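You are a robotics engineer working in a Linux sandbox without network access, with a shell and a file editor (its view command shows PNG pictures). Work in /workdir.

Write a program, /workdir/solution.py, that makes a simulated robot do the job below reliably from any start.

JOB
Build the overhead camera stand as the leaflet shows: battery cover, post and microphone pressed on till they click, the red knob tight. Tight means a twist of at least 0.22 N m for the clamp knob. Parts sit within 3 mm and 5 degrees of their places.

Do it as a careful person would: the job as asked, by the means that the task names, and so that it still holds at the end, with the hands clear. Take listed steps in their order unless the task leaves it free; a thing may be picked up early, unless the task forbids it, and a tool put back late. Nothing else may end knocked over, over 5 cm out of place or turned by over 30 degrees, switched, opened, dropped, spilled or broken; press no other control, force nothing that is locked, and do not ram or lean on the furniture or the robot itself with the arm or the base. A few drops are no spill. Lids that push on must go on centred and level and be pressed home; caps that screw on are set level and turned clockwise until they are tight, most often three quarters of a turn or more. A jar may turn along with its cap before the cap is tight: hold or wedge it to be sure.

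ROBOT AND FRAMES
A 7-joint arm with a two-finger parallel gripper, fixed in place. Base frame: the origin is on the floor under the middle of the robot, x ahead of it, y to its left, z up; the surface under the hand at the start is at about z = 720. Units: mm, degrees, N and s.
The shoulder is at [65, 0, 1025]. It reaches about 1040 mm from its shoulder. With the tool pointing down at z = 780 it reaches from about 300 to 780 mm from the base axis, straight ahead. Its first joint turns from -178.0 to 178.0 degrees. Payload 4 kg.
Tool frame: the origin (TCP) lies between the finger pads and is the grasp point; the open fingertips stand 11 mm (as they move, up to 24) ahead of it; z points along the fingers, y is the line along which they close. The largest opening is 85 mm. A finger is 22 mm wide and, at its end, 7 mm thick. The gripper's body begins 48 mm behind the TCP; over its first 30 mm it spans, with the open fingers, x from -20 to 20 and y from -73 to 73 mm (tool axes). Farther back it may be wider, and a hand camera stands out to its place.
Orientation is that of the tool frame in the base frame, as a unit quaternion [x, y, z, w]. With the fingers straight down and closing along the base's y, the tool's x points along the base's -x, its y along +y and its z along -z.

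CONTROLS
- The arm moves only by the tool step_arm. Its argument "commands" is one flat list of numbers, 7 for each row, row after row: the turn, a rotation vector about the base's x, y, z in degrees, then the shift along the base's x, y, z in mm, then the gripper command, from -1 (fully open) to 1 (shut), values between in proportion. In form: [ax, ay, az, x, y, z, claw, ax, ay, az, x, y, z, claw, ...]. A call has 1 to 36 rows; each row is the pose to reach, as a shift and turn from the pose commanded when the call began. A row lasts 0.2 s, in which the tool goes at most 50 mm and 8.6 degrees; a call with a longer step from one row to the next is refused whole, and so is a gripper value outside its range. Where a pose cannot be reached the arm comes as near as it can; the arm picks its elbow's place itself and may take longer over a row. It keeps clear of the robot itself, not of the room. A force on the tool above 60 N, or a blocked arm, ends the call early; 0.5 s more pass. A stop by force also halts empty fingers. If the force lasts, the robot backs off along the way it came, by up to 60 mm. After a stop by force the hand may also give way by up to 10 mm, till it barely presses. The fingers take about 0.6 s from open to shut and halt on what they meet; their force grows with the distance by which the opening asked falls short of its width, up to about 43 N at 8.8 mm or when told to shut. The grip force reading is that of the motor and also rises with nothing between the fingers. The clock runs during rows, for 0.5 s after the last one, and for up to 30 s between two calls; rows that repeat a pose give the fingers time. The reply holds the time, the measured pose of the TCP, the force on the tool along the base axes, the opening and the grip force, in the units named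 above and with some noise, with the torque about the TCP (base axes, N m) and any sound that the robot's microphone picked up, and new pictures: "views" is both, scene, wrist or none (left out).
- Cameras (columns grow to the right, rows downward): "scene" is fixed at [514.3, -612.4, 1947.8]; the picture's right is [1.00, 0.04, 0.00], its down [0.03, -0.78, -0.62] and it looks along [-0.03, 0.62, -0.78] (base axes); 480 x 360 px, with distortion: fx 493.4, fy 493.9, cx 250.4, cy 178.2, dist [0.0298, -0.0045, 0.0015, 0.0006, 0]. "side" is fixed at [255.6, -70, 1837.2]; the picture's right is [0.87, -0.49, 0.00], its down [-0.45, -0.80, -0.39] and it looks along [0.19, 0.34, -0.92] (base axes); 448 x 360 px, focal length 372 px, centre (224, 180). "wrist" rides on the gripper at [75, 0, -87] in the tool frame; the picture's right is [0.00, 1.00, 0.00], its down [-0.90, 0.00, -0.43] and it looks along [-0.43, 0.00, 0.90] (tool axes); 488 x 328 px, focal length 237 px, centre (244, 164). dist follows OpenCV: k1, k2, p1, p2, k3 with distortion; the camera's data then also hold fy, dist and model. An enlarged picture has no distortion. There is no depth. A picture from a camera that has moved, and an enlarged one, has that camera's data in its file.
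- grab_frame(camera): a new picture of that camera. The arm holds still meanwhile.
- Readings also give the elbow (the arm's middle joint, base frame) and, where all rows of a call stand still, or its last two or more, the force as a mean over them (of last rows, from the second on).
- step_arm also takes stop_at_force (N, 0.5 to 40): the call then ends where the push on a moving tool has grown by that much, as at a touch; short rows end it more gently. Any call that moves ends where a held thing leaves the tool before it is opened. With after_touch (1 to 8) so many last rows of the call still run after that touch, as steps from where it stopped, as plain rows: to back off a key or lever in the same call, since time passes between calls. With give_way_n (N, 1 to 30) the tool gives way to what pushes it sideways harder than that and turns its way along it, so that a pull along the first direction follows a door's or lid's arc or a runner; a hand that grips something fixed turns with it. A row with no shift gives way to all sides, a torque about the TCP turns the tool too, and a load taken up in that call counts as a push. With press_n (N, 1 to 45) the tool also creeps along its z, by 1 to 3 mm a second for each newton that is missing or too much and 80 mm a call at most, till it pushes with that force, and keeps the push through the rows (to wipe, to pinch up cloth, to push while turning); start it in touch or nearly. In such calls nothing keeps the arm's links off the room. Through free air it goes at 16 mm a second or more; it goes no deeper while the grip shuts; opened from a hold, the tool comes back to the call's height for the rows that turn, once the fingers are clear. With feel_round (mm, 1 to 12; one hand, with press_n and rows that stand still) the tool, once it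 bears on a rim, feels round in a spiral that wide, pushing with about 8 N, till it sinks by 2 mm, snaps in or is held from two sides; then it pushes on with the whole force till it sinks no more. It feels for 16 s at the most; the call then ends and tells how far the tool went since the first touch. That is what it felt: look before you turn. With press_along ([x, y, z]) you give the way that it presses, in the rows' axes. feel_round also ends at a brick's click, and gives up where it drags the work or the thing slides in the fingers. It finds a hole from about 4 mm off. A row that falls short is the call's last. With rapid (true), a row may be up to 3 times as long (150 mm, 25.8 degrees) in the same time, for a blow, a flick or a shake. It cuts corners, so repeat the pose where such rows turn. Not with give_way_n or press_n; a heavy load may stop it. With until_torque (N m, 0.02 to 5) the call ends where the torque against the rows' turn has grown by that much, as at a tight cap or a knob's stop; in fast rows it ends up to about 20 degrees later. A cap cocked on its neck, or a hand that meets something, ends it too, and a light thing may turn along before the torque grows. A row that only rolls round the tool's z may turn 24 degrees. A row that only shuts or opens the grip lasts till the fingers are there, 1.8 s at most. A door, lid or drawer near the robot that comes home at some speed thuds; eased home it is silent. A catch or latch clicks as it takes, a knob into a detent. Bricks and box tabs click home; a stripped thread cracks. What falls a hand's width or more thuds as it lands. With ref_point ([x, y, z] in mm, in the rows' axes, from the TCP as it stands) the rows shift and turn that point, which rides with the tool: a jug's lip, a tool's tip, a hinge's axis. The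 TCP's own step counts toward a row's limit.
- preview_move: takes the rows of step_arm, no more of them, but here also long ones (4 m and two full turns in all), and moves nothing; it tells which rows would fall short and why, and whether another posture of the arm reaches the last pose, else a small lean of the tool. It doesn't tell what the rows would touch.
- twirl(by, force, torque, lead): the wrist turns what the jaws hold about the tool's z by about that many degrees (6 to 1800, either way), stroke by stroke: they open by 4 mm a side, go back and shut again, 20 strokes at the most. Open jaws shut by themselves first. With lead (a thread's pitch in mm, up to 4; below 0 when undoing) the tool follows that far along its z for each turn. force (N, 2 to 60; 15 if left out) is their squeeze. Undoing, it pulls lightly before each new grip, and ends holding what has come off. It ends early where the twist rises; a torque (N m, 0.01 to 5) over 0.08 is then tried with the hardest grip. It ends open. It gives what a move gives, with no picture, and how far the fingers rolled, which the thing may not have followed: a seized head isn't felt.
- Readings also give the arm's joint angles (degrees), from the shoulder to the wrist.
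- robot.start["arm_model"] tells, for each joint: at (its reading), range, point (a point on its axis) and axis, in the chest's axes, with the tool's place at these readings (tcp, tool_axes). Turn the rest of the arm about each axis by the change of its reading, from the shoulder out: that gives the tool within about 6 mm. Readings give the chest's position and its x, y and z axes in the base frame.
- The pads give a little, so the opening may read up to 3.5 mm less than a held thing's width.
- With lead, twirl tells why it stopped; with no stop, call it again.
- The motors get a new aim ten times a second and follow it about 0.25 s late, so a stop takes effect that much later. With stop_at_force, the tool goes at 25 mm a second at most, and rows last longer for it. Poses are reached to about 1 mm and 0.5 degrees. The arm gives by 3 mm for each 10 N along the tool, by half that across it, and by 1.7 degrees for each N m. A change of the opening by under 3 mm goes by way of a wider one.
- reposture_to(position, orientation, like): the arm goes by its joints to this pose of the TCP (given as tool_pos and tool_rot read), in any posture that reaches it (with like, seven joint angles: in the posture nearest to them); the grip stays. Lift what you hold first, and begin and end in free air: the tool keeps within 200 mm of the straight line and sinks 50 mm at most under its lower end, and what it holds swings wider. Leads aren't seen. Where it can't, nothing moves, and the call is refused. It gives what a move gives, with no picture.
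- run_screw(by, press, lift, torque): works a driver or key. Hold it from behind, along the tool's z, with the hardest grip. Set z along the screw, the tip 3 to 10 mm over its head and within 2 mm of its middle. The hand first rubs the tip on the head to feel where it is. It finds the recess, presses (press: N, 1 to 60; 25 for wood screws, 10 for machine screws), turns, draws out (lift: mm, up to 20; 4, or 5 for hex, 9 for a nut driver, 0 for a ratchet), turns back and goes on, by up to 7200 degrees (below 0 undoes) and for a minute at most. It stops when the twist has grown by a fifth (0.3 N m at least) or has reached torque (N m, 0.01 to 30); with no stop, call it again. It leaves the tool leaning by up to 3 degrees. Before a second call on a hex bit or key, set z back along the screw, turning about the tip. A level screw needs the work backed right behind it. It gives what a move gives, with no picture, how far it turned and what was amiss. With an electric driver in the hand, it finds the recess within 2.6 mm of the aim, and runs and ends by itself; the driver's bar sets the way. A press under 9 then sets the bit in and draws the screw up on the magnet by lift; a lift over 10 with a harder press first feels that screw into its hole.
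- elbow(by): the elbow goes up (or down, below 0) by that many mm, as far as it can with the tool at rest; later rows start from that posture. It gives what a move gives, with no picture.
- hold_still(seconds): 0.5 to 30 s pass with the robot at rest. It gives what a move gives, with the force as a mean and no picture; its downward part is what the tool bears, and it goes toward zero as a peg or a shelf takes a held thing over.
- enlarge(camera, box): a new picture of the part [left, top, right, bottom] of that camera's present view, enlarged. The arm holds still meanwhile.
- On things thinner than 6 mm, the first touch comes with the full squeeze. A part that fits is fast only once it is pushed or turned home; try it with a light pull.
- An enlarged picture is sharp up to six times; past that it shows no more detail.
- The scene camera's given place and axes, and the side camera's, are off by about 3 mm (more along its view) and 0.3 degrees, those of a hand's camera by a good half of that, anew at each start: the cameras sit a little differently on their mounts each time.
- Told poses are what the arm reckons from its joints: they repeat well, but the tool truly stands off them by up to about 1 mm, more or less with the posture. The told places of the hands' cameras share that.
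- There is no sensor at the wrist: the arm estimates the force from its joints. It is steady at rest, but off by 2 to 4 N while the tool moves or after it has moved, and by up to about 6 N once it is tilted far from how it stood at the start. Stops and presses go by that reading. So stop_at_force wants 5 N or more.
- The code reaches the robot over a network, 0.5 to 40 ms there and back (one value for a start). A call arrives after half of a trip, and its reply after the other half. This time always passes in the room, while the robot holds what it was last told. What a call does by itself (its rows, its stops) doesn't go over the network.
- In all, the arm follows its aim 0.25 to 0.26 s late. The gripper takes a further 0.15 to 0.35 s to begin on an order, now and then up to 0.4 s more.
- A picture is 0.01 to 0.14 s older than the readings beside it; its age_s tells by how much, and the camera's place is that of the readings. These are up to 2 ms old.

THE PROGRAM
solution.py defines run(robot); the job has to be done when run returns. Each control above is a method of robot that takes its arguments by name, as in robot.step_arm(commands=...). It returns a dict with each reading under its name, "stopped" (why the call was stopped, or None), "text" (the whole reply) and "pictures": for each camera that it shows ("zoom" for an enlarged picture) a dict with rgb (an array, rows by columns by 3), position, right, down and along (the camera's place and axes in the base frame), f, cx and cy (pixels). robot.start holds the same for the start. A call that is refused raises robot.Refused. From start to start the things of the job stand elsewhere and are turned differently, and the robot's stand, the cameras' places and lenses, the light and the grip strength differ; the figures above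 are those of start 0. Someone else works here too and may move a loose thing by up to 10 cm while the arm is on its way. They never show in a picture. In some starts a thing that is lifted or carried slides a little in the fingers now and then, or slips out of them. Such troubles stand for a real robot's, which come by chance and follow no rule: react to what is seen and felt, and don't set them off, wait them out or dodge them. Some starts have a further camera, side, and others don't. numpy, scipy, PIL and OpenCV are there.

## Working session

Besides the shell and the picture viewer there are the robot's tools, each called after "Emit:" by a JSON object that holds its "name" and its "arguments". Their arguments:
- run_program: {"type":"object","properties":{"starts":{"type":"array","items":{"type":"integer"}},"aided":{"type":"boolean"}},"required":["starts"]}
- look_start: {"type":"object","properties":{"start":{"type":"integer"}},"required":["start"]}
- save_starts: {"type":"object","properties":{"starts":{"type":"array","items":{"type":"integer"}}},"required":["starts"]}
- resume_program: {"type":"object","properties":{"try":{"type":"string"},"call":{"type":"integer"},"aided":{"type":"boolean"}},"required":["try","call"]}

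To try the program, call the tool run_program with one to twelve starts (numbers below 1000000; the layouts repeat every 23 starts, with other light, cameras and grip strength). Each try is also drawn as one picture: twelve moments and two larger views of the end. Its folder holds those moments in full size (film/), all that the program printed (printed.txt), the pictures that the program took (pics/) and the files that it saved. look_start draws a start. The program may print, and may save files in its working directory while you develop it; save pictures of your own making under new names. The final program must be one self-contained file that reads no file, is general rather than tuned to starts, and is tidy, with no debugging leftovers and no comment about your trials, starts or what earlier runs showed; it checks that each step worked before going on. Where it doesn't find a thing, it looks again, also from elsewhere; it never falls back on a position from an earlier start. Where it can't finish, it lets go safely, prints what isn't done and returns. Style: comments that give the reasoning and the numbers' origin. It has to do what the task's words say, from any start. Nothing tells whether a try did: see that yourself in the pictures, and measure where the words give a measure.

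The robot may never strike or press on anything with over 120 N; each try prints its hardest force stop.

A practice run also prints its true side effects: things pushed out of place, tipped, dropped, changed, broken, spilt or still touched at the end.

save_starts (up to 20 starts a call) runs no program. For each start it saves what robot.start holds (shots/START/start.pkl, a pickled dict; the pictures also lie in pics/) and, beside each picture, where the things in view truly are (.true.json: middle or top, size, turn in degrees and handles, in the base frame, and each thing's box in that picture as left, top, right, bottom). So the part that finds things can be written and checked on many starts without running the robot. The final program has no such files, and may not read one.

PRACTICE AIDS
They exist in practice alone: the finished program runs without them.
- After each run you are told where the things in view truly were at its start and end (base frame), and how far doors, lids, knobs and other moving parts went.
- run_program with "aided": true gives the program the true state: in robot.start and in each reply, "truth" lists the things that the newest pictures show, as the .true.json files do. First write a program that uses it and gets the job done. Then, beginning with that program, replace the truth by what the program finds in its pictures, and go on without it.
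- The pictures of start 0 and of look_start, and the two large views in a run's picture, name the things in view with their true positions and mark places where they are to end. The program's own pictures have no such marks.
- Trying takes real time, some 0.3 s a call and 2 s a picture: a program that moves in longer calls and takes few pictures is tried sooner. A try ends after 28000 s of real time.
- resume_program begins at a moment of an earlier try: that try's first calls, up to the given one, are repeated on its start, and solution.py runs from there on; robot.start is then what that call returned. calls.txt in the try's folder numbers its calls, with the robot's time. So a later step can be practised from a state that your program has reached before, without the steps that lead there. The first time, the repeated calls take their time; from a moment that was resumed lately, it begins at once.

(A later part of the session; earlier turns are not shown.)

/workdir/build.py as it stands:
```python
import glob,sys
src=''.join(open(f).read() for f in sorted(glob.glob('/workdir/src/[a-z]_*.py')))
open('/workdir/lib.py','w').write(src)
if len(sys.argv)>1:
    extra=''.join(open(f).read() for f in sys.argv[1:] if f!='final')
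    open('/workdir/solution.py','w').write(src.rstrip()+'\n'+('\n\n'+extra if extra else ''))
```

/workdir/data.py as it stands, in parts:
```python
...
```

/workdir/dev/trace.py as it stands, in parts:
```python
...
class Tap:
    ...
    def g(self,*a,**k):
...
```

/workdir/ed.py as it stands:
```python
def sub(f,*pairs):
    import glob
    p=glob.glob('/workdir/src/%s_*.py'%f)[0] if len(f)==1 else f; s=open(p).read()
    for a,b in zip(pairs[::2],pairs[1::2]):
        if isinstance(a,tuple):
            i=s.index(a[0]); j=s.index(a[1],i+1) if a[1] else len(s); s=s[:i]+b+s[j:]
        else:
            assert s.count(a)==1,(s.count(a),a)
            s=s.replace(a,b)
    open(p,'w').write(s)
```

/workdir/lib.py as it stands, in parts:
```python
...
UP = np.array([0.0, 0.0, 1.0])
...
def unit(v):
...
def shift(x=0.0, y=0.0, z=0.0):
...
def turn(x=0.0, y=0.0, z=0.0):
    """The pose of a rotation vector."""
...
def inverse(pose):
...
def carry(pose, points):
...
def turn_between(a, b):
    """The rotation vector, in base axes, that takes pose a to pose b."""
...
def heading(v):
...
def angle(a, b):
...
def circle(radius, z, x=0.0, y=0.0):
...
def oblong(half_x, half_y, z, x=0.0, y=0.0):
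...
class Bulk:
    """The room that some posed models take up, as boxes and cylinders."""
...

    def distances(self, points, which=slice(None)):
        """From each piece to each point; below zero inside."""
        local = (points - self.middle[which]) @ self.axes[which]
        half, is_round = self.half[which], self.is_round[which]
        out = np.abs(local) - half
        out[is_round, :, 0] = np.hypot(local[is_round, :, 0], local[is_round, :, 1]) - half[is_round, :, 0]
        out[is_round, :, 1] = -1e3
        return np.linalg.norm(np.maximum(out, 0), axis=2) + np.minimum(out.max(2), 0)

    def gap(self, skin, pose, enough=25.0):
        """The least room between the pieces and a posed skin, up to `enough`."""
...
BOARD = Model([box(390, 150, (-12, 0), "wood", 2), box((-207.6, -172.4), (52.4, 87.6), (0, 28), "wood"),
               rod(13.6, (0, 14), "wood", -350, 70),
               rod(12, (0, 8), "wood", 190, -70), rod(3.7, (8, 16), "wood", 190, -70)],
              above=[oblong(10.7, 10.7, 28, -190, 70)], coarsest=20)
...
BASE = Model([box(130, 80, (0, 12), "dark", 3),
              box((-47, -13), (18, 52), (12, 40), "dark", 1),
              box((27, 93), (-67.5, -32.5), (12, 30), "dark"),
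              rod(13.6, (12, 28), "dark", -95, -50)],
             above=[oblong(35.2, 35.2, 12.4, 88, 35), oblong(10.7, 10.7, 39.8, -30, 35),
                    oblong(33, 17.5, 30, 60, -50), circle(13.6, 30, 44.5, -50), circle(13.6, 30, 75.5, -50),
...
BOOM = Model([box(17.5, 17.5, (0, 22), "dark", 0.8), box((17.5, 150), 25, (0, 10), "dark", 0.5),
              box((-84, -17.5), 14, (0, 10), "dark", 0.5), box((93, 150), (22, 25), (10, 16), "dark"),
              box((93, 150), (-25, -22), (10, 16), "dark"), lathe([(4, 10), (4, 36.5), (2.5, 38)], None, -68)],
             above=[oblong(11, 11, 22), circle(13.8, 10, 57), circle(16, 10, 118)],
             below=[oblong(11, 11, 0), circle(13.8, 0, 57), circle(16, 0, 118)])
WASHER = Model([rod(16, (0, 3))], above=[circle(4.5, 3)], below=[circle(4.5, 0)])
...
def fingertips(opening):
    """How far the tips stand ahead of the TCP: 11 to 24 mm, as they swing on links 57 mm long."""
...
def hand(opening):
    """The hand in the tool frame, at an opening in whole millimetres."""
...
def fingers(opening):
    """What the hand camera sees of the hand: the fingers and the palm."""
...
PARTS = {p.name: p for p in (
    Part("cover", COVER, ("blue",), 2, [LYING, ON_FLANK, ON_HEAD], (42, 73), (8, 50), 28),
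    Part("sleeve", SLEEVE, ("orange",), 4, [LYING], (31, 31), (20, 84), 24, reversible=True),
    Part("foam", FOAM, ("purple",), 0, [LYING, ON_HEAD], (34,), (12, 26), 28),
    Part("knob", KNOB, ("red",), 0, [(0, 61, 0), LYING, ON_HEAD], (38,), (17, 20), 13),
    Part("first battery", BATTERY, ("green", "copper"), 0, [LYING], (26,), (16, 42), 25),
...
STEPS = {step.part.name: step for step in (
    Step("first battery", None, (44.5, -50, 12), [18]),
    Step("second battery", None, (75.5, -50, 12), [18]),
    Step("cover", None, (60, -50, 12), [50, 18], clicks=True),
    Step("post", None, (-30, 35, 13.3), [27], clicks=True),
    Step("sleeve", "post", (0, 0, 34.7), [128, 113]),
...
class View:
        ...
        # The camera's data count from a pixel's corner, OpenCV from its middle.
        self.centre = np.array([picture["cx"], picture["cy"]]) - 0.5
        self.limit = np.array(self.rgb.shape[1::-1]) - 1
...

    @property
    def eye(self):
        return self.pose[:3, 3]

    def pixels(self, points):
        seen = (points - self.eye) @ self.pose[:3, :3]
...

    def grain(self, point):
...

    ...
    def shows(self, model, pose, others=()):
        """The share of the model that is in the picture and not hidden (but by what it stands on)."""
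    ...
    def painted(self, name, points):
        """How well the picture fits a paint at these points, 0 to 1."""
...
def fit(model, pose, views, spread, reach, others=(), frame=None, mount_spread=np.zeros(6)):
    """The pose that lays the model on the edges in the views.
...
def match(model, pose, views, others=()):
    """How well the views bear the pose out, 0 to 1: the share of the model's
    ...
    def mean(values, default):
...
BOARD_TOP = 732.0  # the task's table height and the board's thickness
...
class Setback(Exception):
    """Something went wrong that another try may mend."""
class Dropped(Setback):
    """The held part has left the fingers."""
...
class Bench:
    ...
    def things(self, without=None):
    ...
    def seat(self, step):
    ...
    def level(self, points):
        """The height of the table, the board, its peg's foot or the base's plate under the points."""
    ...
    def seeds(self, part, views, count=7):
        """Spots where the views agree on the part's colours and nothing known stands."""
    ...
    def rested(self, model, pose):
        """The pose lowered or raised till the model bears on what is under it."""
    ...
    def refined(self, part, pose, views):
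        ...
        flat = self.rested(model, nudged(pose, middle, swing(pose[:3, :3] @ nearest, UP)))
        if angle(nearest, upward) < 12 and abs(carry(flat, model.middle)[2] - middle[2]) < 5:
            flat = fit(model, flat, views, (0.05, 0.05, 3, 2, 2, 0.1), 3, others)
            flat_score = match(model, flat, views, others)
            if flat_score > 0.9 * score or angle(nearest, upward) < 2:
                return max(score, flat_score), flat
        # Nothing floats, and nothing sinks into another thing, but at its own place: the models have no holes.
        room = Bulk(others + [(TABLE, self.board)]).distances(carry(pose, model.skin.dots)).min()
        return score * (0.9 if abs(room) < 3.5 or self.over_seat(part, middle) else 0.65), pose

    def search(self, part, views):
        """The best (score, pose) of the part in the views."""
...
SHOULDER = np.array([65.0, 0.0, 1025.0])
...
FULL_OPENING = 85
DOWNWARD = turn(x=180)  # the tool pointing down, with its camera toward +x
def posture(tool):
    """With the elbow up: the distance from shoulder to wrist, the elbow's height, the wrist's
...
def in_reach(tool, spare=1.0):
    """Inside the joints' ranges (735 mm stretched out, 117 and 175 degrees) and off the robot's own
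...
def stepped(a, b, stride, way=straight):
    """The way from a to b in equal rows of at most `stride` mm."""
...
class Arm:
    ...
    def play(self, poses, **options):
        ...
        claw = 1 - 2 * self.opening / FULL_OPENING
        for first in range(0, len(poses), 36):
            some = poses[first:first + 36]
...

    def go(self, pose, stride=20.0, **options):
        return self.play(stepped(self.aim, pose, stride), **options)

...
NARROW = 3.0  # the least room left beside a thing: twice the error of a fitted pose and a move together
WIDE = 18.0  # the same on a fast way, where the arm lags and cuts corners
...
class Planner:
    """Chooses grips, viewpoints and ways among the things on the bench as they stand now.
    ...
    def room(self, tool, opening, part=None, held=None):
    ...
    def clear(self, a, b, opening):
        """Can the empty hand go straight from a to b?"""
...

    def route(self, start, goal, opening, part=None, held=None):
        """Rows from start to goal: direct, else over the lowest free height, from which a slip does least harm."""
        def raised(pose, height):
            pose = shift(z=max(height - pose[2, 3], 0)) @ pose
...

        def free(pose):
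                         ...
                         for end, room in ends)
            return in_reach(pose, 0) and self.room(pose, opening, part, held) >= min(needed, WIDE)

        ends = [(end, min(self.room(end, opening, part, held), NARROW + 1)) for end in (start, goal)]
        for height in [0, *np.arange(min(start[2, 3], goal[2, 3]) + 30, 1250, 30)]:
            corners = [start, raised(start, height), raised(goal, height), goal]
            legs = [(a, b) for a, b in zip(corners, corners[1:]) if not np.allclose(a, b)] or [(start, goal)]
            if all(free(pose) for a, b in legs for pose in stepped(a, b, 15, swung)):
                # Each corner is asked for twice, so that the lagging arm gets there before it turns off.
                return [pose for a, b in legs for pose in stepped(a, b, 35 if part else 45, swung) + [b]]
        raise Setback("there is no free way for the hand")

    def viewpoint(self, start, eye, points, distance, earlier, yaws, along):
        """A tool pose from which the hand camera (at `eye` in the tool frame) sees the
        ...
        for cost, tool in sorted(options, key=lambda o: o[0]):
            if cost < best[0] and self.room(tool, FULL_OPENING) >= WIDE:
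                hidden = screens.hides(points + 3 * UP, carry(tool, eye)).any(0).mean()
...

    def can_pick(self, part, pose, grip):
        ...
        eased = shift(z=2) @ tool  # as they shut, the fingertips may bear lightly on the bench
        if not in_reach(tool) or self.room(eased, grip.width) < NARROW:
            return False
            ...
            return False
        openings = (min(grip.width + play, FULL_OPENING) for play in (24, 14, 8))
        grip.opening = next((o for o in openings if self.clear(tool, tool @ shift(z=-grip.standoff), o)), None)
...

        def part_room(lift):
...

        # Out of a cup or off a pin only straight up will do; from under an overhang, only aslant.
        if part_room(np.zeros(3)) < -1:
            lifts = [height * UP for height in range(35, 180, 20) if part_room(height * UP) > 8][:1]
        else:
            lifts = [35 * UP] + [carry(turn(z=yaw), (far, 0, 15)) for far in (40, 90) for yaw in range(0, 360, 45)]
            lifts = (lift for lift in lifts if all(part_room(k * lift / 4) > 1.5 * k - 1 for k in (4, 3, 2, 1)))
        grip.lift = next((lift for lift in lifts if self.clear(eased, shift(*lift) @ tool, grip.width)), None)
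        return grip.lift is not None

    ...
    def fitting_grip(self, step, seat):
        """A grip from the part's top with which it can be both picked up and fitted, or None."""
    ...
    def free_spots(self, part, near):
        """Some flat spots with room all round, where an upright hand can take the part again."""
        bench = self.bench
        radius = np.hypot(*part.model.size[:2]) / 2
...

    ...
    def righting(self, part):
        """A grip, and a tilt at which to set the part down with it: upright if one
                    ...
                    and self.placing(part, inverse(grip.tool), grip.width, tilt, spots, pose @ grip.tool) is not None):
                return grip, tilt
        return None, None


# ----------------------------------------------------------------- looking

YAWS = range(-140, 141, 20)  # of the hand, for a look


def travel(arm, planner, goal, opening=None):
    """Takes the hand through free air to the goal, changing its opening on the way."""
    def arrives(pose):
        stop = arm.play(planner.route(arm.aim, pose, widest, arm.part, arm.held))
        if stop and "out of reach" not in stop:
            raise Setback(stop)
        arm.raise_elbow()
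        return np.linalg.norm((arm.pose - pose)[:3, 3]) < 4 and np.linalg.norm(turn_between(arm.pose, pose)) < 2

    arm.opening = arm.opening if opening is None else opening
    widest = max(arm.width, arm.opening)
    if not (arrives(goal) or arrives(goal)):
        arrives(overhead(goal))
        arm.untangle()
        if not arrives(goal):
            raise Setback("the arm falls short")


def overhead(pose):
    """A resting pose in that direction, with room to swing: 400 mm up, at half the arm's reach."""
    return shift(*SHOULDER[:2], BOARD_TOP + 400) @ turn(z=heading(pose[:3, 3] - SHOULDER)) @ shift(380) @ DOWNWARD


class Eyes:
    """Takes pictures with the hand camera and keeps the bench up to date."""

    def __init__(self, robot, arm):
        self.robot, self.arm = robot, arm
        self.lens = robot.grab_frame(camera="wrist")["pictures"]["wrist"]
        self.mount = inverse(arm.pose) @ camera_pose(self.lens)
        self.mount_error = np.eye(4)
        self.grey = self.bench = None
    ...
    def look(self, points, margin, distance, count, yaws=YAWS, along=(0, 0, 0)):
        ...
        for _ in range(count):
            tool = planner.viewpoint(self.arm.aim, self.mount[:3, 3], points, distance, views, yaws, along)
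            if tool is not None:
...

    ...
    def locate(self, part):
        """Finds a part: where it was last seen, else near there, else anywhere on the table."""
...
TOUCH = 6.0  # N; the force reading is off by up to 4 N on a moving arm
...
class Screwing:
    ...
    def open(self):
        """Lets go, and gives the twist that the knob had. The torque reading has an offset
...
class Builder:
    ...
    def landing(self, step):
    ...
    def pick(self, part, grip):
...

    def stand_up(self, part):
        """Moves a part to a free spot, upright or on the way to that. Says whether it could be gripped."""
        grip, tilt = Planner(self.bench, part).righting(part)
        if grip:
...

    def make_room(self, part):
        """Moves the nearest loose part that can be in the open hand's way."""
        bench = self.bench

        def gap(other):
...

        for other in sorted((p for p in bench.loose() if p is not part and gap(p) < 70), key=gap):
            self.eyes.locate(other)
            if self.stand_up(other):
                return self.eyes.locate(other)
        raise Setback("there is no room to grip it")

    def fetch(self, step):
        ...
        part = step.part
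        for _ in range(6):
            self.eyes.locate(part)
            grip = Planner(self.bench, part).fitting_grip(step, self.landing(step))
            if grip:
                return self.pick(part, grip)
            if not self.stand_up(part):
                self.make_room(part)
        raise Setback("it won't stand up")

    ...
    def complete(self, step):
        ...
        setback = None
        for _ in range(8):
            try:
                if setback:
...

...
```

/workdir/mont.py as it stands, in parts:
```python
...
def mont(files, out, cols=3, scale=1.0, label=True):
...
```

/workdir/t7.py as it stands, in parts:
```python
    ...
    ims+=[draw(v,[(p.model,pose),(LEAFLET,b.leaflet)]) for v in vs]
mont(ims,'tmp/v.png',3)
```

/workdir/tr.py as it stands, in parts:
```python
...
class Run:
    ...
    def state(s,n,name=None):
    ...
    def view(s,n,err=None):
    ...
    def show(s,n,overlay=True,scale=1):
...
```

```bash
cd /workdir && cat > tmp/q.py <<'EOF'
from ed import sub
sub('e',('        for first in range(0, len(poses), 36):','    def go(self'),'''        alarms = 0
        while poses:
            some, width = poses[:36], self.width
            rows = [[*turn_between(self.aim, p), *(p - self.aim)[:3, 3], claw] for p in some]
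            self.reading = self.robot.step_arm(commands=np.round(rows, 4).ravel().tolist(), **options)
            for sound in re.findall("snap|pop", str(self.reading.get("heard"))):
                self.clicked, self.popped = sound == "snap", self.popped or sound == "pop"
            stop = self.reading["stopped"] or next((key for key in self.reading if "out of reach" in key), None)
            if not stop:
                self.aim, poses = some[-1], poses[36:]
                continue
            self.aim, alarms = self.pose, alarms + 1
            row = re.search(r"row (\\d+): the held thing left", stop)
            if row and self.part and (self.width < width - 4 or self.reading["finger_force"] < 0.5):
                raise Dropped("it has slipped out of the fingers")
            if not row or alarms > 8:
                return stop
            # The fingers still press on it: a hold as light as the foam's sets off that stop by itself.
            poses = stepped(self.aim, poses[int(row[1]) - 1], 20) + poses[int(row[1]):]
        return None

''')
sub('d',('''        if angle(nearest, upward) < 12 and abs(''','        # Nothing floats'),'''        if angle(nearest, upward) < 12 and abs(carry(flat, model.middle)[2] - middle[2]) < 5:
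            flat = fit(model, flat, views, (0.05, 0.05, 3, 2, 2, 0.1), 3, others)
            flat_score = match(model, flat, views, others)
            dots = carry(flat, model.skin.dots)
            can_lean = np.ptp(self.level(dots)) > 1 or Bulk(others).distances(dots + 5 * UP).min() < 4
            if flat_score > (0.9 if can_lean else 0.6) * score or angle(nearest, upward) < 2:
                return max(score, flat_score), flat
''')
sub('f','''        ends = [(end, min(self.room''','''        def emerged(pose):
            # From under an overhang the hand first backs off along its fingers.
            backed = (pose @ shift(z=-back) for back in range(0, 200, 40))
            return next((p for p in backed if all(free(raised(p, p[2, 3] + up)) for up in range(0, 181, 15))), pose)

        ends = [(end, min(self.room''',
('        for height in [0, *np.arange','            legs = '),'''        near, far = emerged(start), emerged(goal)
        heights = np.arange(min(start[2, 3], goal[2, 3]) + 30, 1250, 30)
        for corners in [[start, goal]] + [[start, near, raised(near, h), raised(far, h), far, goal] for h in heights]:
''',
'def viewpoint(self, start, eye,','def viewpoint(self, start, opening, eye,','self.room(tool, FULL_OPENING) >= WIDE','self.room(tool, opening) >= WIDE',
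'''                return grip, tilt
        return None, None
''','''                return grip, tilt
        return None, None

    def pusher(self, part, way):
        """The tool pose from which the shut fingertips can push the part that way, or None."""
        pose = self.bench.poses[part]
        itself, corners = Bulk([(part.model, pose)]), carry(pose, part.model.corners)
        middle, ahead = self.bench.middle(part), unit(way)
        rear = middle + ((corners - middle) @ ahead).min() * ahead
        leans = [(0, 0), *itertools.product((20, 40, 60), range(0, 360, 30))]
        for (lean, bearing), spin in itertools.product(leans, range(0, 360, 45)):
            hang = turn(z=bearing) @ turn(y=lean) @ turn(z=heading(way) + spin - bearing) @ DOWNWARD
            tips = carry(hang, oblong(11, 7.5, fingertips(0)))
            # As low as can be, so as not to tip it; 14 mm clears the edge of the board or the base.
            for up, back in itertools.product((2, 14)[:1 + int(np.ptp(corners[:, 2]) > 17)], (9, 13, 17, 21)):
                tool = shift(*(rear - back * ahead - tips.mean(0))[:2], corners[:, 2].min() + up - tips[:, 2].min()) @ hang
                end = shift(*way) @ tool
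                if (in_reach(tool) and all(itself.gap(hand(0).skin, tool @ shift(z=-out)) > 2 for out in (0, 15, 30))
                        and all(self.clear(p, q, 0) for p, q in (
                            (tool, end), (tool, tool @ shift(z=-60)), (end, end @ shift(z=-60))))):
                    return tool
        return None

    def shoving(self, part):
        """A tool pose, and a way to push the part from there to where the hand has more room."""
        bench, model = self.bench, part.model
        pose, middle = bench.poses[part], bench.middle(part)
        dots = np.vstack([carry(at, m.skin.dots[m.skin.owners >= (m in (BOARD, BASE))]) for m, at in self.things])

        def openness(spot):
            # The hand widens by half its height, up to 50 mm.
            return min((np.hypot(*(dots - spot)[:, :2].T) - np.clip((dots - spot)[:, 2] / 2, 0, 50)).min(), 45)

        options = []
        for yaw, far in itertools.product(range(0, 360, 15), (30, 55, 85, 120)):
            way = carry(turn(z=yaw), (far, 0, 0))
            x, y, _ = carry(inverse(bench.board), middle + way)
            fall = np.ptp(bench.level(np.array([middle, middle + way + model.radius / 2 * unit(way)])))
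            upright = pose[2, 2] > 0.9
            # Parts are laid out within these bounds, so there is table there.
            if (abs(x) < 520 and -120 < y < 230 and not (upright and fall) and openness(middle + way) > openness(middle) + 10
                    and all(self.obstacles.gap(model.skin, shift(*share * way) @ pose) > -2 for share in np.linspace(1, 0.1, 8))):
                rolling = 0 if part.sides or upright else np.linalg.norm(np.cross(pose[:3, 2], unit(way)))
                options.append((far / 10 + 25 * rolling + max(y - 120, 0) / 3 - openness(middle + way), way))
        for _, way in sorted(options, key=lambda o: o[0]):
            tool = self.pusher(part, way)
            if tool is not None:
                return tool, way
        return None, None
''')
sub('g','planner.viewpoint(self.arm.aim, self.mount','planner.viewpoint(self.arm.aim, self.arm.width, self.mount')
sub('h','''    def make_room(self, part):''','''    def shove(self, part):
        """Pushes a part out of a tight spot with the shut fingertips. Says whether there was a way to."""
        arm = self.arm
        tool, way = Planner(self.bench, part, spare=0.7).shoving(part)
        if tool is None:
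            return False
        travel(arm, Planner(self.bench), tool @ shift(z=-60), 0)
        if not arm.go(tool, 4, stop_at_force=1.5 * TOUCH):
            arm.go(shift(*way) @ tool, 4, stop_at_force=1.5 * TOUCH)
            self.bench.poses[part] = shift(*(arm.aim - tool)[:3, 3] - 4 * unit(way)) @ self.bench.poses[part]
            arm.go(shift(*-6 * unit(way)) @ arm.aim)
        arm.go(arm.aim @ shift(z=-60), 10)
        return True

    def make_room(self, part):''',
'''        for _ in range(6):
            self.eyes.locate(part)''','''        for _ in range(8):
            self.eyes.locate(part)''',
'''            if not self.stand_up(part):
                self.make_room''','''            if not (self.stand_up(part) or self.shove(part)):
                self.make_room''')
EOF
python3 -c "exec(open('tmp/q.py').read())"; python3 build.py; cat > t9.py <<'EOF'
# offline: parts dropped near the stand, rolled till they meet something; can the planner get them?
from tr import *
def solve(b,P,aim):
    story=[]; st=STEPS[P.name]
    for k in range(5):
        pl=Planner(b,P); g=pl.fitting_grip(st,b.seat(st)@shift(z=st.bears)) or pl.righting(P)[0]
        try:
            if g:
                tool=b.poses[P]@g.tool; Planner(b).route(aim,tool@shift(z=-g.standoff),g.opening)
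                pl.route(shift(*g.lift)@tool,aim,g.width,P,inverse(g.tool)); return True,story
            t,w=Planner(b,P,.7).shoving(P)
            if t is None: return False,story+['stuck']
            Planner(b).route(aim,t@shift(z=-60),0)
        except Setback as e: return False,story+['route']
        story.append(np.round(w@b.base[:3,:3])[:2].tolist()); b.poses[P]=b.rested(P.model,shift(*w-4*unit(w))@b.poses[P])
    return False,story
def drop(b,P,r):
    O=Planner(b,P).obstacles; m=P.model
    while 1:
        rest=P.rests[r.integers(len(P.rests)) if r.random()<.4 or len(P.rests)<2 else 1] if m is not BOOM else P.rests[0]
        p=b.rested(m,b.base@shift(r.uniform(-170,170),r.uniform(-110,130),50)@turn(z=r.uniform(0,360))@rest@shift(*-m.middle))
        if O.gap(m.skin,p)>0.3 and np.ptp(b.level(carry(p,m.middle)+circle(12,0)))==0 and abs(carry(p,m.corners)[:,2].min()-b.level(carry(p,m.middle)))<1: break
    if not P.sides and abs(p[2,2])<.1:
        d=np.cross(p[:3,2],UP)
        for _ in range(r.integers(20,200)):
            q=shift(*d)@p
            if O.gap(m.skin,q)<0.2 or carry(inverse(b.board),q[:3,3])[1]<-140: break
            p=b.rested(m,q) if O.gap(m.skin,b.rested(m,q))>.2 else q
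    return p
if __name__=='__main__':
  if sys.argv[1]=='real':
    for r,p in (('23','second battery'),('2','foam'),('6','foam'),('8','foam')):
        R=Run('022_start'+r); b=R.bench(10**6); t0=time.time(); print(r,solve(b,PARTS[p],R.state(10**6)['aim']),round(time.time()-t0),flush=True)
  else:
    Rs=[Run('022_start'+r) for r in ('2','6','8','26')]
    for R in Rs: R.shots=None
    ok=0; pushed=0; seeds=range(int(sys.argv[1]),int(sys.argv[2]))
    for seed in seeds:
        r=np.random.default_rng(seed); R=Rs[seed%4]; i=seed%13; P=PARTS[list(STEPS)[i]]
        k=[k for k,v in R.states.items() if k[1]=='do' and len(v['built'])==i][0]; b=R.bench(*k)
        b.poses[P]=drop(b,P,r); L=inverse(b.base)@b.poses[P]; t0=time.time()
        good,story=solve(b,P,overhead(b.base)); ok+=good; pushed+=good and bool(story)
        if not good: print(seed,P.name,np.round(carry(L,P.model.middle)),L[:3,2],story,round(time.time()-t0),flush=True)
    print('ok',ok,'pushed',pushed,'of',len(seeds))
EOF
export OMP_NUM_THREADS=1; (timeout 560 python3 t9.py 0 52 > tmp/o1.txt 2>&1 &) ; timeout 500 python3 t9.py real; sleep 45; cat tmp/o1.txt
```

```text
23 (True, [[-74.0, 43.0]]) 7
2 (True, [[14.0, 53.0]]) 19
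6 (True, [[31.0, 116.0]]) 13
8 (False, ['stuck']) 16
18 boom [43. 43. 31.] [ 0. -0.  1.] ['stuck'] 4
19 washer [142. 113. -11.] [-0.  0.  1.] [[55.0, -0.0], 'stuck'] 8
```

```bash
cd /workdir && export OMP_NUM_THREADS=1; timeout 400 python3 t9.py 52 130; cat tmp/o1.txt; cat > tmp/q2.py <<'EOF'
from tr import *
R=Run('022_start8'); b=R.bench(10**6); P=PARTS['foam']; pl=Planner(b,P,.7)
print(pl.obstacles.gap(P.model.skin,b.poses[P]), [(k,round(Bulk([t]).gap(P.model.skin,b.poses[P]),1)) for k,t in enumerate(pl.things[:4])])
print([(y,round(min(pl.obstacles.gap(P.model.skin,shift(*s*carry(turn(z=y),(55,0,0)))@b.poses[P]) for s in np.linspace(1,.1,8)),1)) for y in range(0,360,15)])
EOF
python3 -c "exec(open('tmp/q2.py').read())"
```

```text
63 mic [-24.  -6.  21.] [-0.86  0.52  0.  ] ['stuck'] 195
18 boom [43. 43. 31.] [ 0. -0.  1.] ['stuck'] 4
19 washer [142. 113. -11.] [-0.  0.  1.] [[55.0, -0.0], 'stuck'] 8
21 weight [74. -1. 32.] [0.85 0.53 0.  ] ['stuck'] 79
24 mic [21. 23. 21.] [-0.92 -0.39  0.  ] ['stuck'] 181
31 boom [80. 51. 31.] [-0.  0.  1.] ['stuck'] 3
34 weight [-87.  46.  23.] [ 0. -0.  1.] ['route'] 9
35 lamp [148. 117.   4.] [ 0.  0. -1.] [[55.0, -0.0], 'stuck'] 5
40 second battery [ 66. 116.   0.] [0.93 0.37 0.  ] ['stuck'] 6
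45 washer [58. 41. 13.] [0. 0. 1.] ['stuck'] 30
47 weight [92. -6. 32.] [0.8  0.61 0.  ] ['stuck'] 96
2.032897627567671 [(0, np.float64(4.7)), (1, np.float64(18.0)), (2, np.float64(6.0)), (3, np.float64(5.8))]
[(0, np.float64(-2.0)), (15, np.float64(-2.0)), (30, np.float64(-2.0)), (45, np.float64(-2.0)), (60, np.float64(-2.0)), (75, np.float64(-2.0)), (90, np.float64(-2.0)), (105, np.float64(-2.0)), (120, np.float64(-2.0)), (135, np.float64(1.8)), (150, np.float64(-5.0)), (165, np.float64(-5.0)), (180, np.float64(-5.0)), (195, np.float64(-5.0)), (210, np.float64(-5.0)), (225, np.float64(-5.0)), (240, np.float64(-5.0)), (255, np.float64(-5.0)), (270, np.float64(-5.0)), (285, np.float64(-5.0)), (300, np.float64(-5.0)), (315, np.float64(2.0)), (330, np.float64(2.0)), (345, np.float64(-2.0))]
```

```bash
cd /workdir && cat > tmp/q.py <<'EOF'
from ed import sub
sub('f',('    def pusher(self, part, way):',None),'''    def pushers(self, part, ahead):
        """Tool poses, the upright ones first, with the shut fingertips just behind the part as seen that way."""
        pose, middle = self.bench.poses[part], self.bench.middle(part)
        itself, corners = Bulk([(part.model, pose)]), carry(pose, part.model.corners)
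        line = middle - np.arange(0, 130, 2)[:, None] * ahead
        line[:, 2] = corners[:, 2].min() + min(np.ptp(corners[:, 2]) / 2, 9)
        behind = line[np.flatnonzero(itself.distances(line).min(0) < 9).max(initial=0)]
        # As low as can be, so as not to tip it; 14 mm clears the edge of the board or the base.
        heights = [corners[:, 2].min() + up for up in (1.5, 14) if up < 0.8 * np.ptp(corners[:, 2])]
        heights = [z for z in heights if self.obstacles.distances(np.array([[*behind[:2], z + 6]])).min() > 6]
        leans = [(0, 0), *itertools.product((20, 40, 60), range(0, 360, 30))]
        for (lean, bearing), spin, z in itertools.product(leans, range(0, 360, 45), heights):
            hang = turn(z=bearing) @ turn(y=lean) @ turn(z=heading(ahead) + spin - bearing) @ DOWNWARD
            tips = carry(hang, oblong(11, 7.5, fingertips(0)))
            nearest = shift(*(behind - tips.mean(0))[:2], z - tips[:, 2].min()) @ hang
            if in_reach(nearest, self.spare) and self.room(nearest, 0) > 0:
                tools = (shift(*-back * ahead) @ nearest for back in (2, 6, 10, 14))
                tool = next((t for t in tools if all(itself.gap(hand(0).skin, t @ shift(z=-d)) > 2 for d in (0, 20))), None)
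                if tool is not None and self.clear(tool, tool @ shift(z=-60), 0):
                    yield tool

    def shoving(self, part):
        """A tool pose, and a way to push the part from there to where the hand has more room."""
        bench, model = self.bench, part.model
        pose, middle = bench.poses[part], bench.middle(part)
        waist, upright = carry(pose, np.mean(part.waist) * UP), abs(pose[2, 2]) > 0.9
        dots = np.vstack([carry(at, m.skin.dots[m.skin.owners >= (m in (BOARD, BASE))]) for m, at in self.things])
        # It glances off what it merely grazes, so its way is tried with 3 mm less all round.
        slim = np.diag([*np.maximum(1 - 6 / model.size, 0.1), 1])
        slim = pose @ shift(*model.middle) @ slim @ shift(*-model.middle)

        def openness(way):
            # The hand widens by half its height, up to 50 mm; behind the base it can't lean either.
            apart, behind = dots - waist - way, carry(inverse(bench.board), waist + way)[1] - 120
            return min((np.hypot(*apart[:, :2].T) - np.clip(apart[:, 2] / 2, 0, 50)).min(), 45) - max(behind, 0) / 4

        options, before = [], openness(0)
        for yaw, far in itertools.product(range(0, 360, 15), (25, 50, 80, 120, 170)):
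            way = carry(turn(z=heading(bench.board[:3, 0]) + yaw), (far, 0, 0))
            x, y, _ = carry(inverse(bench.board), middle + way)
            shares = np.linspace(1, 0, far // 10, endpoint=False)
            # Parts are laid out within these bounds, so there is table there.
            if (abs(x) < 520 and -120 < y < 230 and openness(way) > before + 5
                    and all(self.obstacles.gap(model.skin, shift(*share * way) @ slim) > 0 for share in shares)):
                rolls = 0 if part.sides or upright else np.linalg.norm(np.cross(pose[:3, 2], unit(way)))
                falls = np.ptp(bench.level(np.array([middle, middle + way + 15 * unit(way)])))
                options.append((far / 10 + 25 * rolls + falls * (1 + 2 * upright) - openness(way), yaw, way))
        options.sort(key=lambda o: o[0])
        for yaw in dict.fromkeys(option[1] for option in options):
            ways = [option[2] for option in options if option[1] == yaw]
            for tool in self.pushers(part, unit(ways[0])):
                for way in ways:
                    end = shift(*way) @ tool
                    if self.clear(end, tool, 0) and self.clear(end, end @ shift(z=-60), 0):
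                        return tool, way
        return None, None


''')
EOF
python3 -c "exec(open('tmp/q.py').read())"; python3 build.py; export OMP_NUM_THREADS=1; (timeout 520 python3 t9.py 0 52 > tmp/o1.txt 2>&1 &) ; timeout 150 python3 t9.py real; timeout 380 python3 t9.py 52 104;  cat tmp/o1.txt
```

```text
23 (True, [[-22.0, 13.0], [-22.0, 13.0]]) 14
2 (False, [[6.0, 24.0], 'route']) 21
6 (True, [[31.0, 116.0]]) 15
8 (False, ['stuck']) 11
61 lamp [58. 60. 28.] [-0.  0. -1.] [[-13.0, 22.0], [-18.0, 18.0], 'stuck'] 45
63 mic [-24.  -6.  21.] [-0.86  0.52  0.  ] ['stuck'] 53
71 washer [-154.   15.    1.] [-0.  0.  1.] [[-6.0, 24.0], 'stuck'] 21
83 boom [33.  8. 31.] [-0.  0.  1.] [[43.0, 25.0], 'stuck'] 6
88 camera [64. 55. 34.] [-0. -0. -1.] [[-56.0, -57.0], 'stuck'] 20
19 washer [142. 113. -11.] [-0.  0.  1.] [[50.0, -0.0], [25.0, -0.0], 'stuck'] 12
21 weight [74. -1. 32.] [0.85 0.53 0.  ] [[-24.0, -7.0], 'stuck'] 36
24 mic [21. 23. 21.] [-0.92 -0.39  0.  ] ['stuck'] 69
31 boom [80. 51. 31.] [-0.  0.  1.] ['stuck'] 3
34 weight [-87.  46.  23.] [ 0. -0.  1.] ['route'] 8
35 lamp [148. 117.   4.] [ 0.  0. -1.] [[50.0, 0.0], 'stuck'] 4
40 second battery [ 66. 116.   0.] [0.93 0.37 0.  ] ['stuck'] 5
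45 washer [58. 41. 13.] [0. 0. 1.] ['stuck'] 25
47 weight [92. -6. 32.] [0.8  0.61 0.  ] ['stuck'] 26
48 lamp [31. 17. 31.] [ 0.12 -0.86  0.5 ] ['stuck'] 39
49 camera [ 94. 129.  17.] [-1.   -0.06  0.  ] [[-22.0, 12.0], 'route'] 7
ok 41 pushed 5 of 52
```

```bash
cd /workdir && cat > tmp/q2.py <<'EOF'
from t9 import *
Rs=[Run('022_start'+r) for r in ('2','6','8','26')]
def case(seed,*moves):
    r=np.random.default_rng(seed); R=Rs[seed%4]; i=seed%13; P=PARTS[list(STEPS)[i]]
    k=[k for k,v in R.states.items() if k[1]=='do' and len(v['built'])==i][0]; b=R.bench(*k); b.poses[P]=drop(b,P,r)
    for m in moves: b.poses[P]=b.rested(P.model,shift(*b.base[:3,:2]@m)@b.poses[P])
    return b,P
def top(b,P,name):
    im=np.full((330,480,3),255,np.uint8)
    for m,p in b.things():
        for s in m.solids:
            q=carry(inverse(b.base)@p,s.corners); h=cv2.convexHull(np.int32(np.c_[240+q[:,0]*.75,240-q[:,1]*.75]))
            cv2.polylines(im,[h],True,(0,0,255) if p is b.poses[P] else (0,0,0),1)
    s=carry(inverse(b.base),SHOULDER); cv2.putText(im,'%s r=%d'%(name,np.hypot(*(b.middle(P)-SHOULDER)[:2])),(3,14),0,.5,(200,0,0)); return im
if __name__=='__main__':
  C=[(19,),(35,),(40,),(45,),(34,),(49,(-18,10)),(88,(-53,-54)),(31,)]
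  ims=[top(*case(*c),c[0]) for c in C]+[top(Rs[2].bench(10**6),PARTS['foam'],'real8')]
  mont(ims,'tmp/v.png',3)
EOF
python3 -c "exec(open('tmp/q2.py').read())"
```

```text
(no output)
```

View /workdir/tmp/v.png

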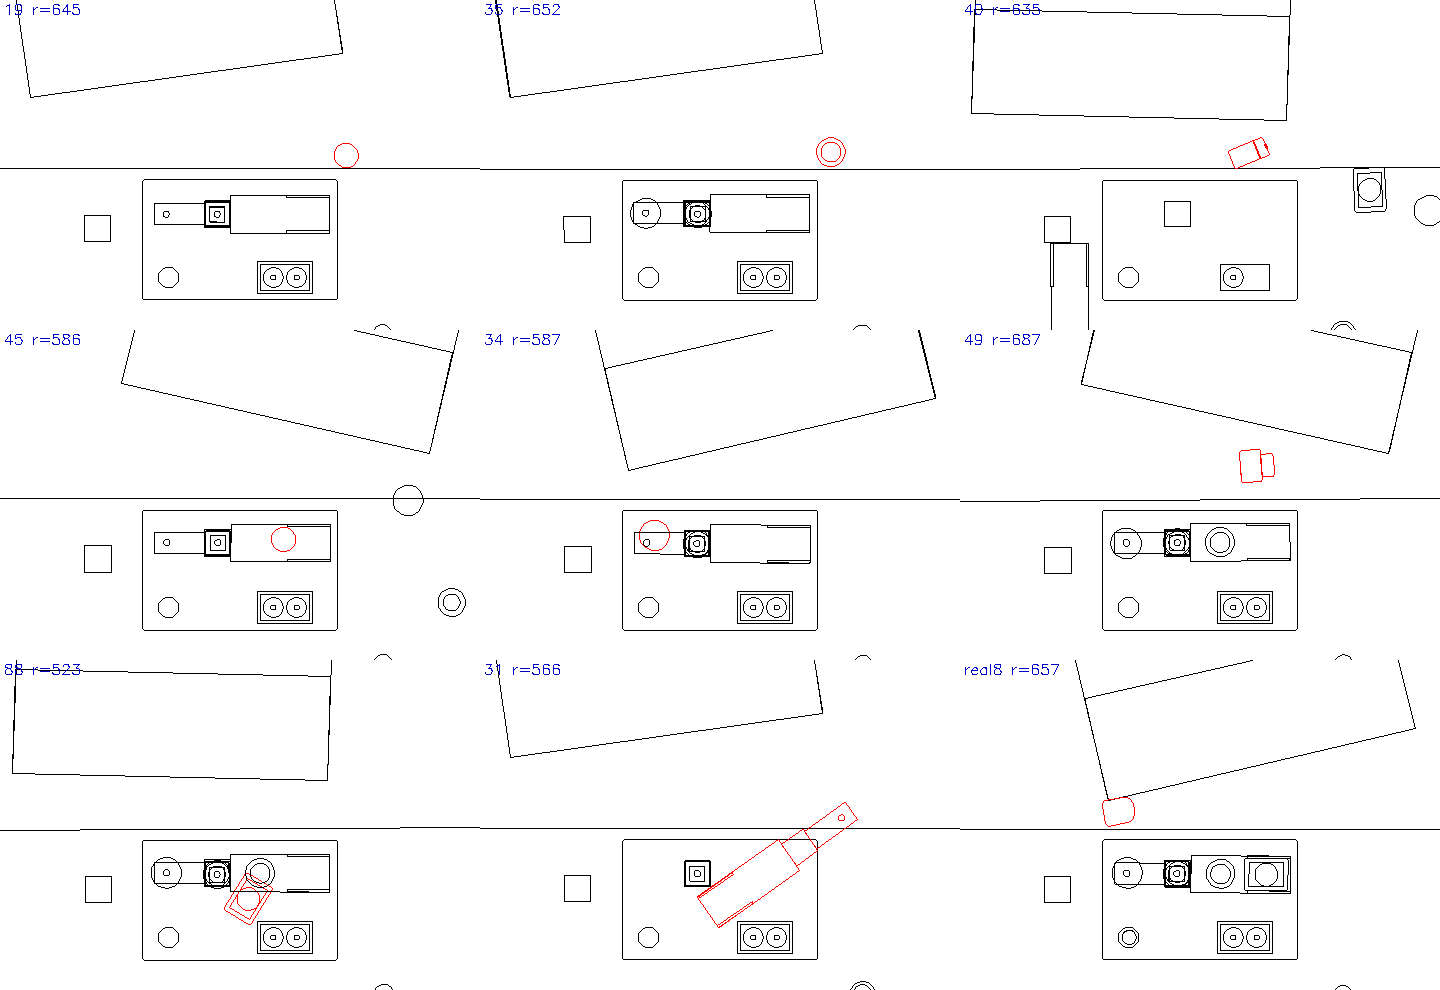

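```bash
cd /workdir && cp tmp/q2.py t10.py && cat > tmp/q.py <<'EOF'
from ed import sub
sub('f',
('        dots = np.vstack([carry(at, m.skin.dots[m.skin.owners >= (m in','        # It glances'),'''        floor = carry(pose, model.corners)[:, 2].min()
        column = np.array([[*waist[:2], floor + up] for up in range(8, 200, 20)])
''',
('''            apart, behind = dots''','        options, before'),'''            apart = self.obstacles.distances(column + way, self.obstacles.tops > floor + 5).min(0)
            behind = carry(inverse(bench.board), waist + way)[1] - 120
            return min((apart - np.minimum((column[:, 2] - floor) / 2, 50)).min(), 45) - max(behind, 0) / 6

''',
'''        if not in_reach(tool) or self.room(eased, grip.width) < NARROW:''','''        if not in_reach(tool, self.spare) or self.room(eased, grip.width) < self.spare * NARROW:''',
'for play in (24, 14, 8))','for play in (24, 14, 4 + 4 * self.spare // 1))',
'''        if part_room(np.zeros(3)) < -1:
''','''        now = part_room(np.zeros(3))
        if now < -2:
''',
'''if all(part_room(k * lift / 4) > 1.5 * k - 1 for k in (4, 3, 2, 1)))''','''
                     if part_room(lift) > 5 * self.spare and all(part_room(k * lift / 6) > now - 1 for k in range(1, 6)))''',
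'lifts = [35 * UP] + [','lifts = [35 * UP, 70 * UP] + [',
'''    def route(self, start, goal, opening, part=None, held=None):
        """Rows from start to goal: direct, else over the lowest free height, from which a slip does least harm."""
''','''    def route(self, start, goal, opening, part=None, held=None, margin=WIDE):
        """Rows from start to goal: direct, else over the lowest free height, from which a slip does
        least harm. Where no way has the full margin, a narrower one is taken, and more slowly."""
''','>= min(needed, WIDE)','>= min(needed, margin)',
'''stepped(a, b, 35 if part else 45, swung) + [b]]
''','''stepped(a, b, margin * (2 if part else 2.5), swung) + [b]]
        if margin > NARROW:
            return self.route(start, goal, opening, part, held, NARROW)
''')
sub('f','for play in (24, 14, 4 + 4 * self.spare // 1))','for play in (24, 14, 4 + int(4 * self.spare)))','(lift for lift in lifts \n','(lift for lift in lifts\n')
sub('a','''    def distances(self, points, which''','''    @property
    def tops(self):
        return self.middle[:, 0, 2] + (np.abs(self.axes[:, 2]) * self.half[:, 0]).sum(1)

    def distances(self, points, which''')
sub('h','''    def stand_up(self, part):''','''    def stand_up(self, part, spare=1.0):''','Planner(self.bench, part).righting(part)','Planner(self.bench, part, spare).righting(part)',
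('            grip = Planner(self.bench, part).fitting_grip','        raise Setback("it won\'t stand up")'),'''            for spare in (1.0, 0.3):  # the hand goes in by touch, so a close fit is worth a try
                grip = Planner(self.bench, part, spare).fitting_grip(step, self.landing(step))
                if grip:
                    return self.pick(part, grip)
                if self.stand_up(part, spare):
                    break
            else:
                if not self.shove(part):
                    self.make_room(part)
''')
sub('t9.py',"pl=Planner(b,P); g=pl.fitting_grip(st,b.seat(st)@shift(z=st.bears)) or pl.righting(P)[0]","""for sp in (1,.3):
            pl=Planner(b,P,sp); g=pl.fitting_grip(st,b.seat(st)@shift(z=st.bears)) or pl.righting(P)[0]
            if g: break""")
EOF
python3 -c "exec(open('tmp/q.py').read())"; python3 build.py; export OMP_NUM_THREADS=1; (timeout 560 python3 t9.py 0 52 > tmp/o1.txt 2>&1 &) ; timeout 150 python3 t9.py real; timeout 420 python3 t9.py 52 104;  cat tmp/o1.txt
```

```text
23 (True, [[-22.0, 13.0]]) 20
2 (False, [[6.0, 24.0], 'route']) 26
6 (True, [[31.0, 116.0]]) 22
8 (False, ['stuck']) 19
61 lamp [58. 60. 28.] [-0.  0. -1.] ['route'] 8
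63 mic [-24.  -6.  21.] [-0.86  0.52  0.  ] ['stuck'] 79
84 washer [80. 46. 13.] [-0. -0.  1.] [[-7.0, 24.0], [12.0, 22.0], [-24.0, 6.0], 'route'] 85
88 camera [64. 55. 34.] [-0. -0. -1.] [[-56.0, -57.0], 'stuck'] 20
89 mic [102. -15.  21.] [0.99 0.12 0.  ] ['route'] 1
90 foam [  6. -10.  32.] [-0.  0.  1.] ['route'] 55
99 weight [19. -7. 32.] [ 0.98 -0.17  0.  ] ['stuck'] 39
101 camera [104.  53.  34.] [-0.  0. -1.] ['route'] 0
21 weight [74. -1. 32.] [0.85 0.53 0.  ] [[-24.0, -7.0], 'stuck'] 56
24 mic [21. 23. 21.] [-0.92 -0.39  0.  ] ['stuck'] 89
35 lamp [148. 117.   4.] [ 0.  0. -1.] ['route'] 3
45 washer [58. 41. 13.] [0. 0. 1.] ['stuck'] 33
47 weight [92. -6. 32.] [0.8  0.61 0.  ] ['stuck'] 31
48 lamp [31. 17. 31.] [ 0.12 -0.86  0.5 ] ['stuck'] 41
ok 46 pushed 4 of 52
```

```bash
cd /workdir && cat > tmp/q2.py <<'EOF'
from t10 import *
for seed in (61,89,101,35):
    b,P=case(seed); st=STEPS[P.name]; aim=overhead(b.base)
    for sp in (1,.3):
        pl=Planner(b,P,sp); g=pl.fitting_grip(st,b.seat(st)) or pl.righting(P)[0]
        if g: break
    tool=b.poses[P]@g.tool; print(seed,P.name,sp,(inverse(b.base)@tool)[:3,2],g.lift@b.base[:3,:3],np.round(posture(tool)))
    for nm,pp,e,a in (('in',Planner(b),tool@shift(z=-g.standoff),(g.opening,)),('out',pl,shift(*g.lift)@tool,(g.width,P,inverse(g.tool)))):
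        try: pp.route(e,aim,*a); continue
        except Setback: pass
        print(' ',nm,'back',[(round(pp.room(e@shift(z=-d),*a)),int(in_reach(e@shift(z=-d),0))) for d in range(0,200,40)],'up',[(round(pp.room(shift(z=d)@e,*a)),int(in_reach(shift(z=d)@e,0))) for d in range(0,300,30)])
R=Rs[2]; b=R.bench(10**6); P=PARTS['foam']; pl=Planner(b,P,.7)
for yaw in (0,165,180):
    d=carry(turn(z=heading(b.board[:3,0])+yaw),(1,0,0)); print(yaw,len(list(pl.pushers(P,d))))
EOF
OMP_NUM_THREADS=1 python3 -c "exec(open('tmp/q2.py').read())"
```

```text
61 lamp 0.3 [-0.93  0.14 -0.34] [ 0.04 -0.03 35.  ] [ 701. 1043.  100.  118.]
  in back [(25, 1), (25, 0), (25, 0), (25, 0), (25, 0)] up [(25, 1), (25, 1), (15, 1), (-5, 1), (-1, 1), (25, 1), (25, 1), (25, 1), (25, 0), (25, 0)]
  out back [(14, 1), (25, 1), (25, 1), (25, 0), (25, 0)] up [(14, 1), (2, 1), (-5, 1), (-5, 1), (11, 1), (25, 1), (25, 1), (25, 1), (25, 1), (25, 1)]
89 mic 1 [-0.5  -0.06 -0.87] [ 0.08 -0.07 70.  ] [ 641. 1210.   78.  132.]
  out back [(12, 1), (20, 1), (16, 1), (25, 1), (25, 0)] up [(12, 1), (6, 1), (2, 1), (11, 1), (25, 1), (25, 1), (25, 1), (25, 1), (25, 0), (25, 0)]
101 camera 1 [-0.75  0.14 -0.64] [ 0.04 -0.03 35.  ] [ 672. 1138.   85.  -60.]
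  out back [(17, 1), (24, 1), (19, 1), (25, 1), (25, 0)] up [(17, 1), (1, 1), (-5, 1), (-5, 1), (10, 1), (25, 1), (25, 1), (25, 1), (25, 1), (25, 1)]
35 lamp 0.3 [-0.22  0.6  -0.77] [ 0.    0.05 35.  ] [ 520. 1248.   33.  -75.]
  out back [(6, 1), (-3, 1), (-5, 1), (11, 1), (25, 1)] up [(6, 1), (-4, 1), (-4, 1), (-1, 1), (19, 1), (25, 1), (25, 1), (25, 1), (25, 1), (25, 1)]
0 59
165 0
180 1
```

```bash
cd /workdir && cat > tmp/q.py <<'EOF'
from ed import sub
sub('f',('        def emerged(pose):','        ends = [(end'),'''        def open_way(a, b):
            return all(free(pose) for pose in stepped(a, b, 15, swung))

        def emerged(pose):
            # From under an overhang the hand first backs off: along its fingers, or level.
            ways = [-pose[:3, 2], *circle(1, 0)[::4]]
            backed = (shift(*far * way) @ pose for far in range(0, 240, 40) for way in ways[:1 + far])
            return next((p for p in backed if open_way(p, raised(p, BOARD_TOP + 260)) and open_way(pose, p)), pose)

''','if all(free(pose) for a, b in legs for pose in stepped(a, b, 15, swung)):','if all(open_way(a, b) for a, b in legs):',
'and openness(way) > before + 5\n','and (openness(way) > before + 5 or far > 50)\n')
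sub('h',('        """Moves the nearest loose part that can','        bench = self.bench'),'''        """Moves the nearest loose part that can be in the open hand's way. Says whether there was one."""
''','gap(p) < 70','gap(p) < 50','''                return self.eyes.locate(other)
        raise Setback("there is no room to grip it")
''','''                self.eyes.locate(other)
                return True
        return False
''','''                if not self.shove(part):
                    self.make_room(part)
''','''                if not (self.make_room(part) or self.shove(part)):
                    raise Setback("there is no room to grip it")
''','spare=0.7).shoving','spare=0.5).shoving')
sub('t9.py','P,.7)','P,.5)')
EOF
python3 -c "exec(open('tmp/q.py').read())"; python3 build.py; export OMP_NUM_THREADS=1; (timeout 300 python3 t9.py real > tmp/o1.txt 2>&1 &) ; cat > tmp/q2.py <<'EOF'
from t10 import *
for seed in (61,89,101,35,90,88,21):
    b,P=case(seed); t0=time.time(); print(seed,P.name,solve(b,P,overhead(b.base)),round(time.time()-t0),flush=True)
EOF
timeout 500 python3 -c "exec(open('tmp/q2.py').read())"; cat tmp/o1.txt
```

```text
61 lamp (False, ['route']) 11
89 mic (True, []) 2
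101 camera (True, []) 0
35 lamp (True, []) 3
90 foam (True, []) 94
88 camera (False, [[-56.0, -57.0], 'stuck']) 34
21 weight (False, [[-24.0, -7.0], 'stuck']) 73
23 (True, [[-22.0, 13.0]]) 26
2 (True, [[13.0, 48.0]]) 29
6 (True, [[31.0, 116.0]]) 28
8 (True, [[80.0, -0.0], [22.0, 12.0], [77.0, 21.0]]) 65
```

```bash
cd /workdir && cat > tmp/q.py <<'EOF'
from ed import sub
sub('d','def seeds(self, part, views, count=7):','def seeds(self, part, views):',
'''        on_board = np.abs(level - self.board[2, 3]) < 9
''','''        on_board, on_base = np.abs(level - self.board[2, 3]) < 9, level > self.base[2, 3] + 10
        on_pad = (np.abs(carry(inverse(self.base), cells)[..., :2] - (88, 35)) < 42).all(-1)
''',
'''                fits = np.where(on_board, (fits + 1 - view.painted("wood", cells)) / 1.5, fits)
''','''                ground = np.where(on_board, view.painted("wood", cells), view.painted("dark", cells))
                fits = np.where(on_board | on_base & ~on_pad, (fits + 1 - ground) / 1.5, fits)
''',
('        # The base, and the floor beyond','        presence = cv2.G'),'''        # The base is dark and its pad busy by themselves, and the floor beyond the table is both: they come last.
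        if part.colours[0] in ("dark", "busy"):
            presence *= np.where(on_pad if "busy" in part.colours else on_base, 0.4, np.interp(off_board, (100, 300), (1, 0.4)))
''','        for _ in range(count):\n            if presence','        for _ in range(14 if part in self.last_seen else 7):\n            if presence')
EOF
python3 -c "exec(open('tmp/q.py').read())"; python3 build.py; cat > tmp/q2.py <<'EOF'
from tr import *
R=Run('022_start12'); W=PARTS['washer']
for tag in ('look_round','find_base'):
  ns=[n for n in R.shots if n>276 and R.shots[n]['tag'].endswith(tag)][:2]; V=[R.view(n) for n in ns]
  b=R.bench(ns[0]); b.poses.pop(W,None); b.last_seen[W]=np.array([527,305,928.]); T=np.array([495,282,745])
  print(ns,[int(np.linalg.norm(s-T)) for s in b.seeds(W,V)],[v.shows(WASHER,shift(*T),b.things()) for v in V]); s,p=b.search(W,V); print(s,p[:3,3]-T)
mont([R.show(n,False) for n in R.shots if 276<n<286],'tmp/v.png',2)
EOF
OMP_NUM_THREADS=1 python3 -c "exec(open('tmp/q2.py').read())"
```

```text
[283, 285] [245, 4, 41, 150, 39, 91, 117, 164, 194, 132, 83, 41, 101, 40, 217] [np.float64(1.0), np.float64(1.0)]
0.82522060653177 [ 0.22  1.07 -0.67]
[278, 280] [245, 6, 35, 150, 200, 117, 248, 352, 303, 96, 132, 44, 174, 193, 172] [np.float64(0.9473684210526315), np.float64(1.0)]
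0.8110931907822733 [-1.03  1.62 -0.6 ]
```

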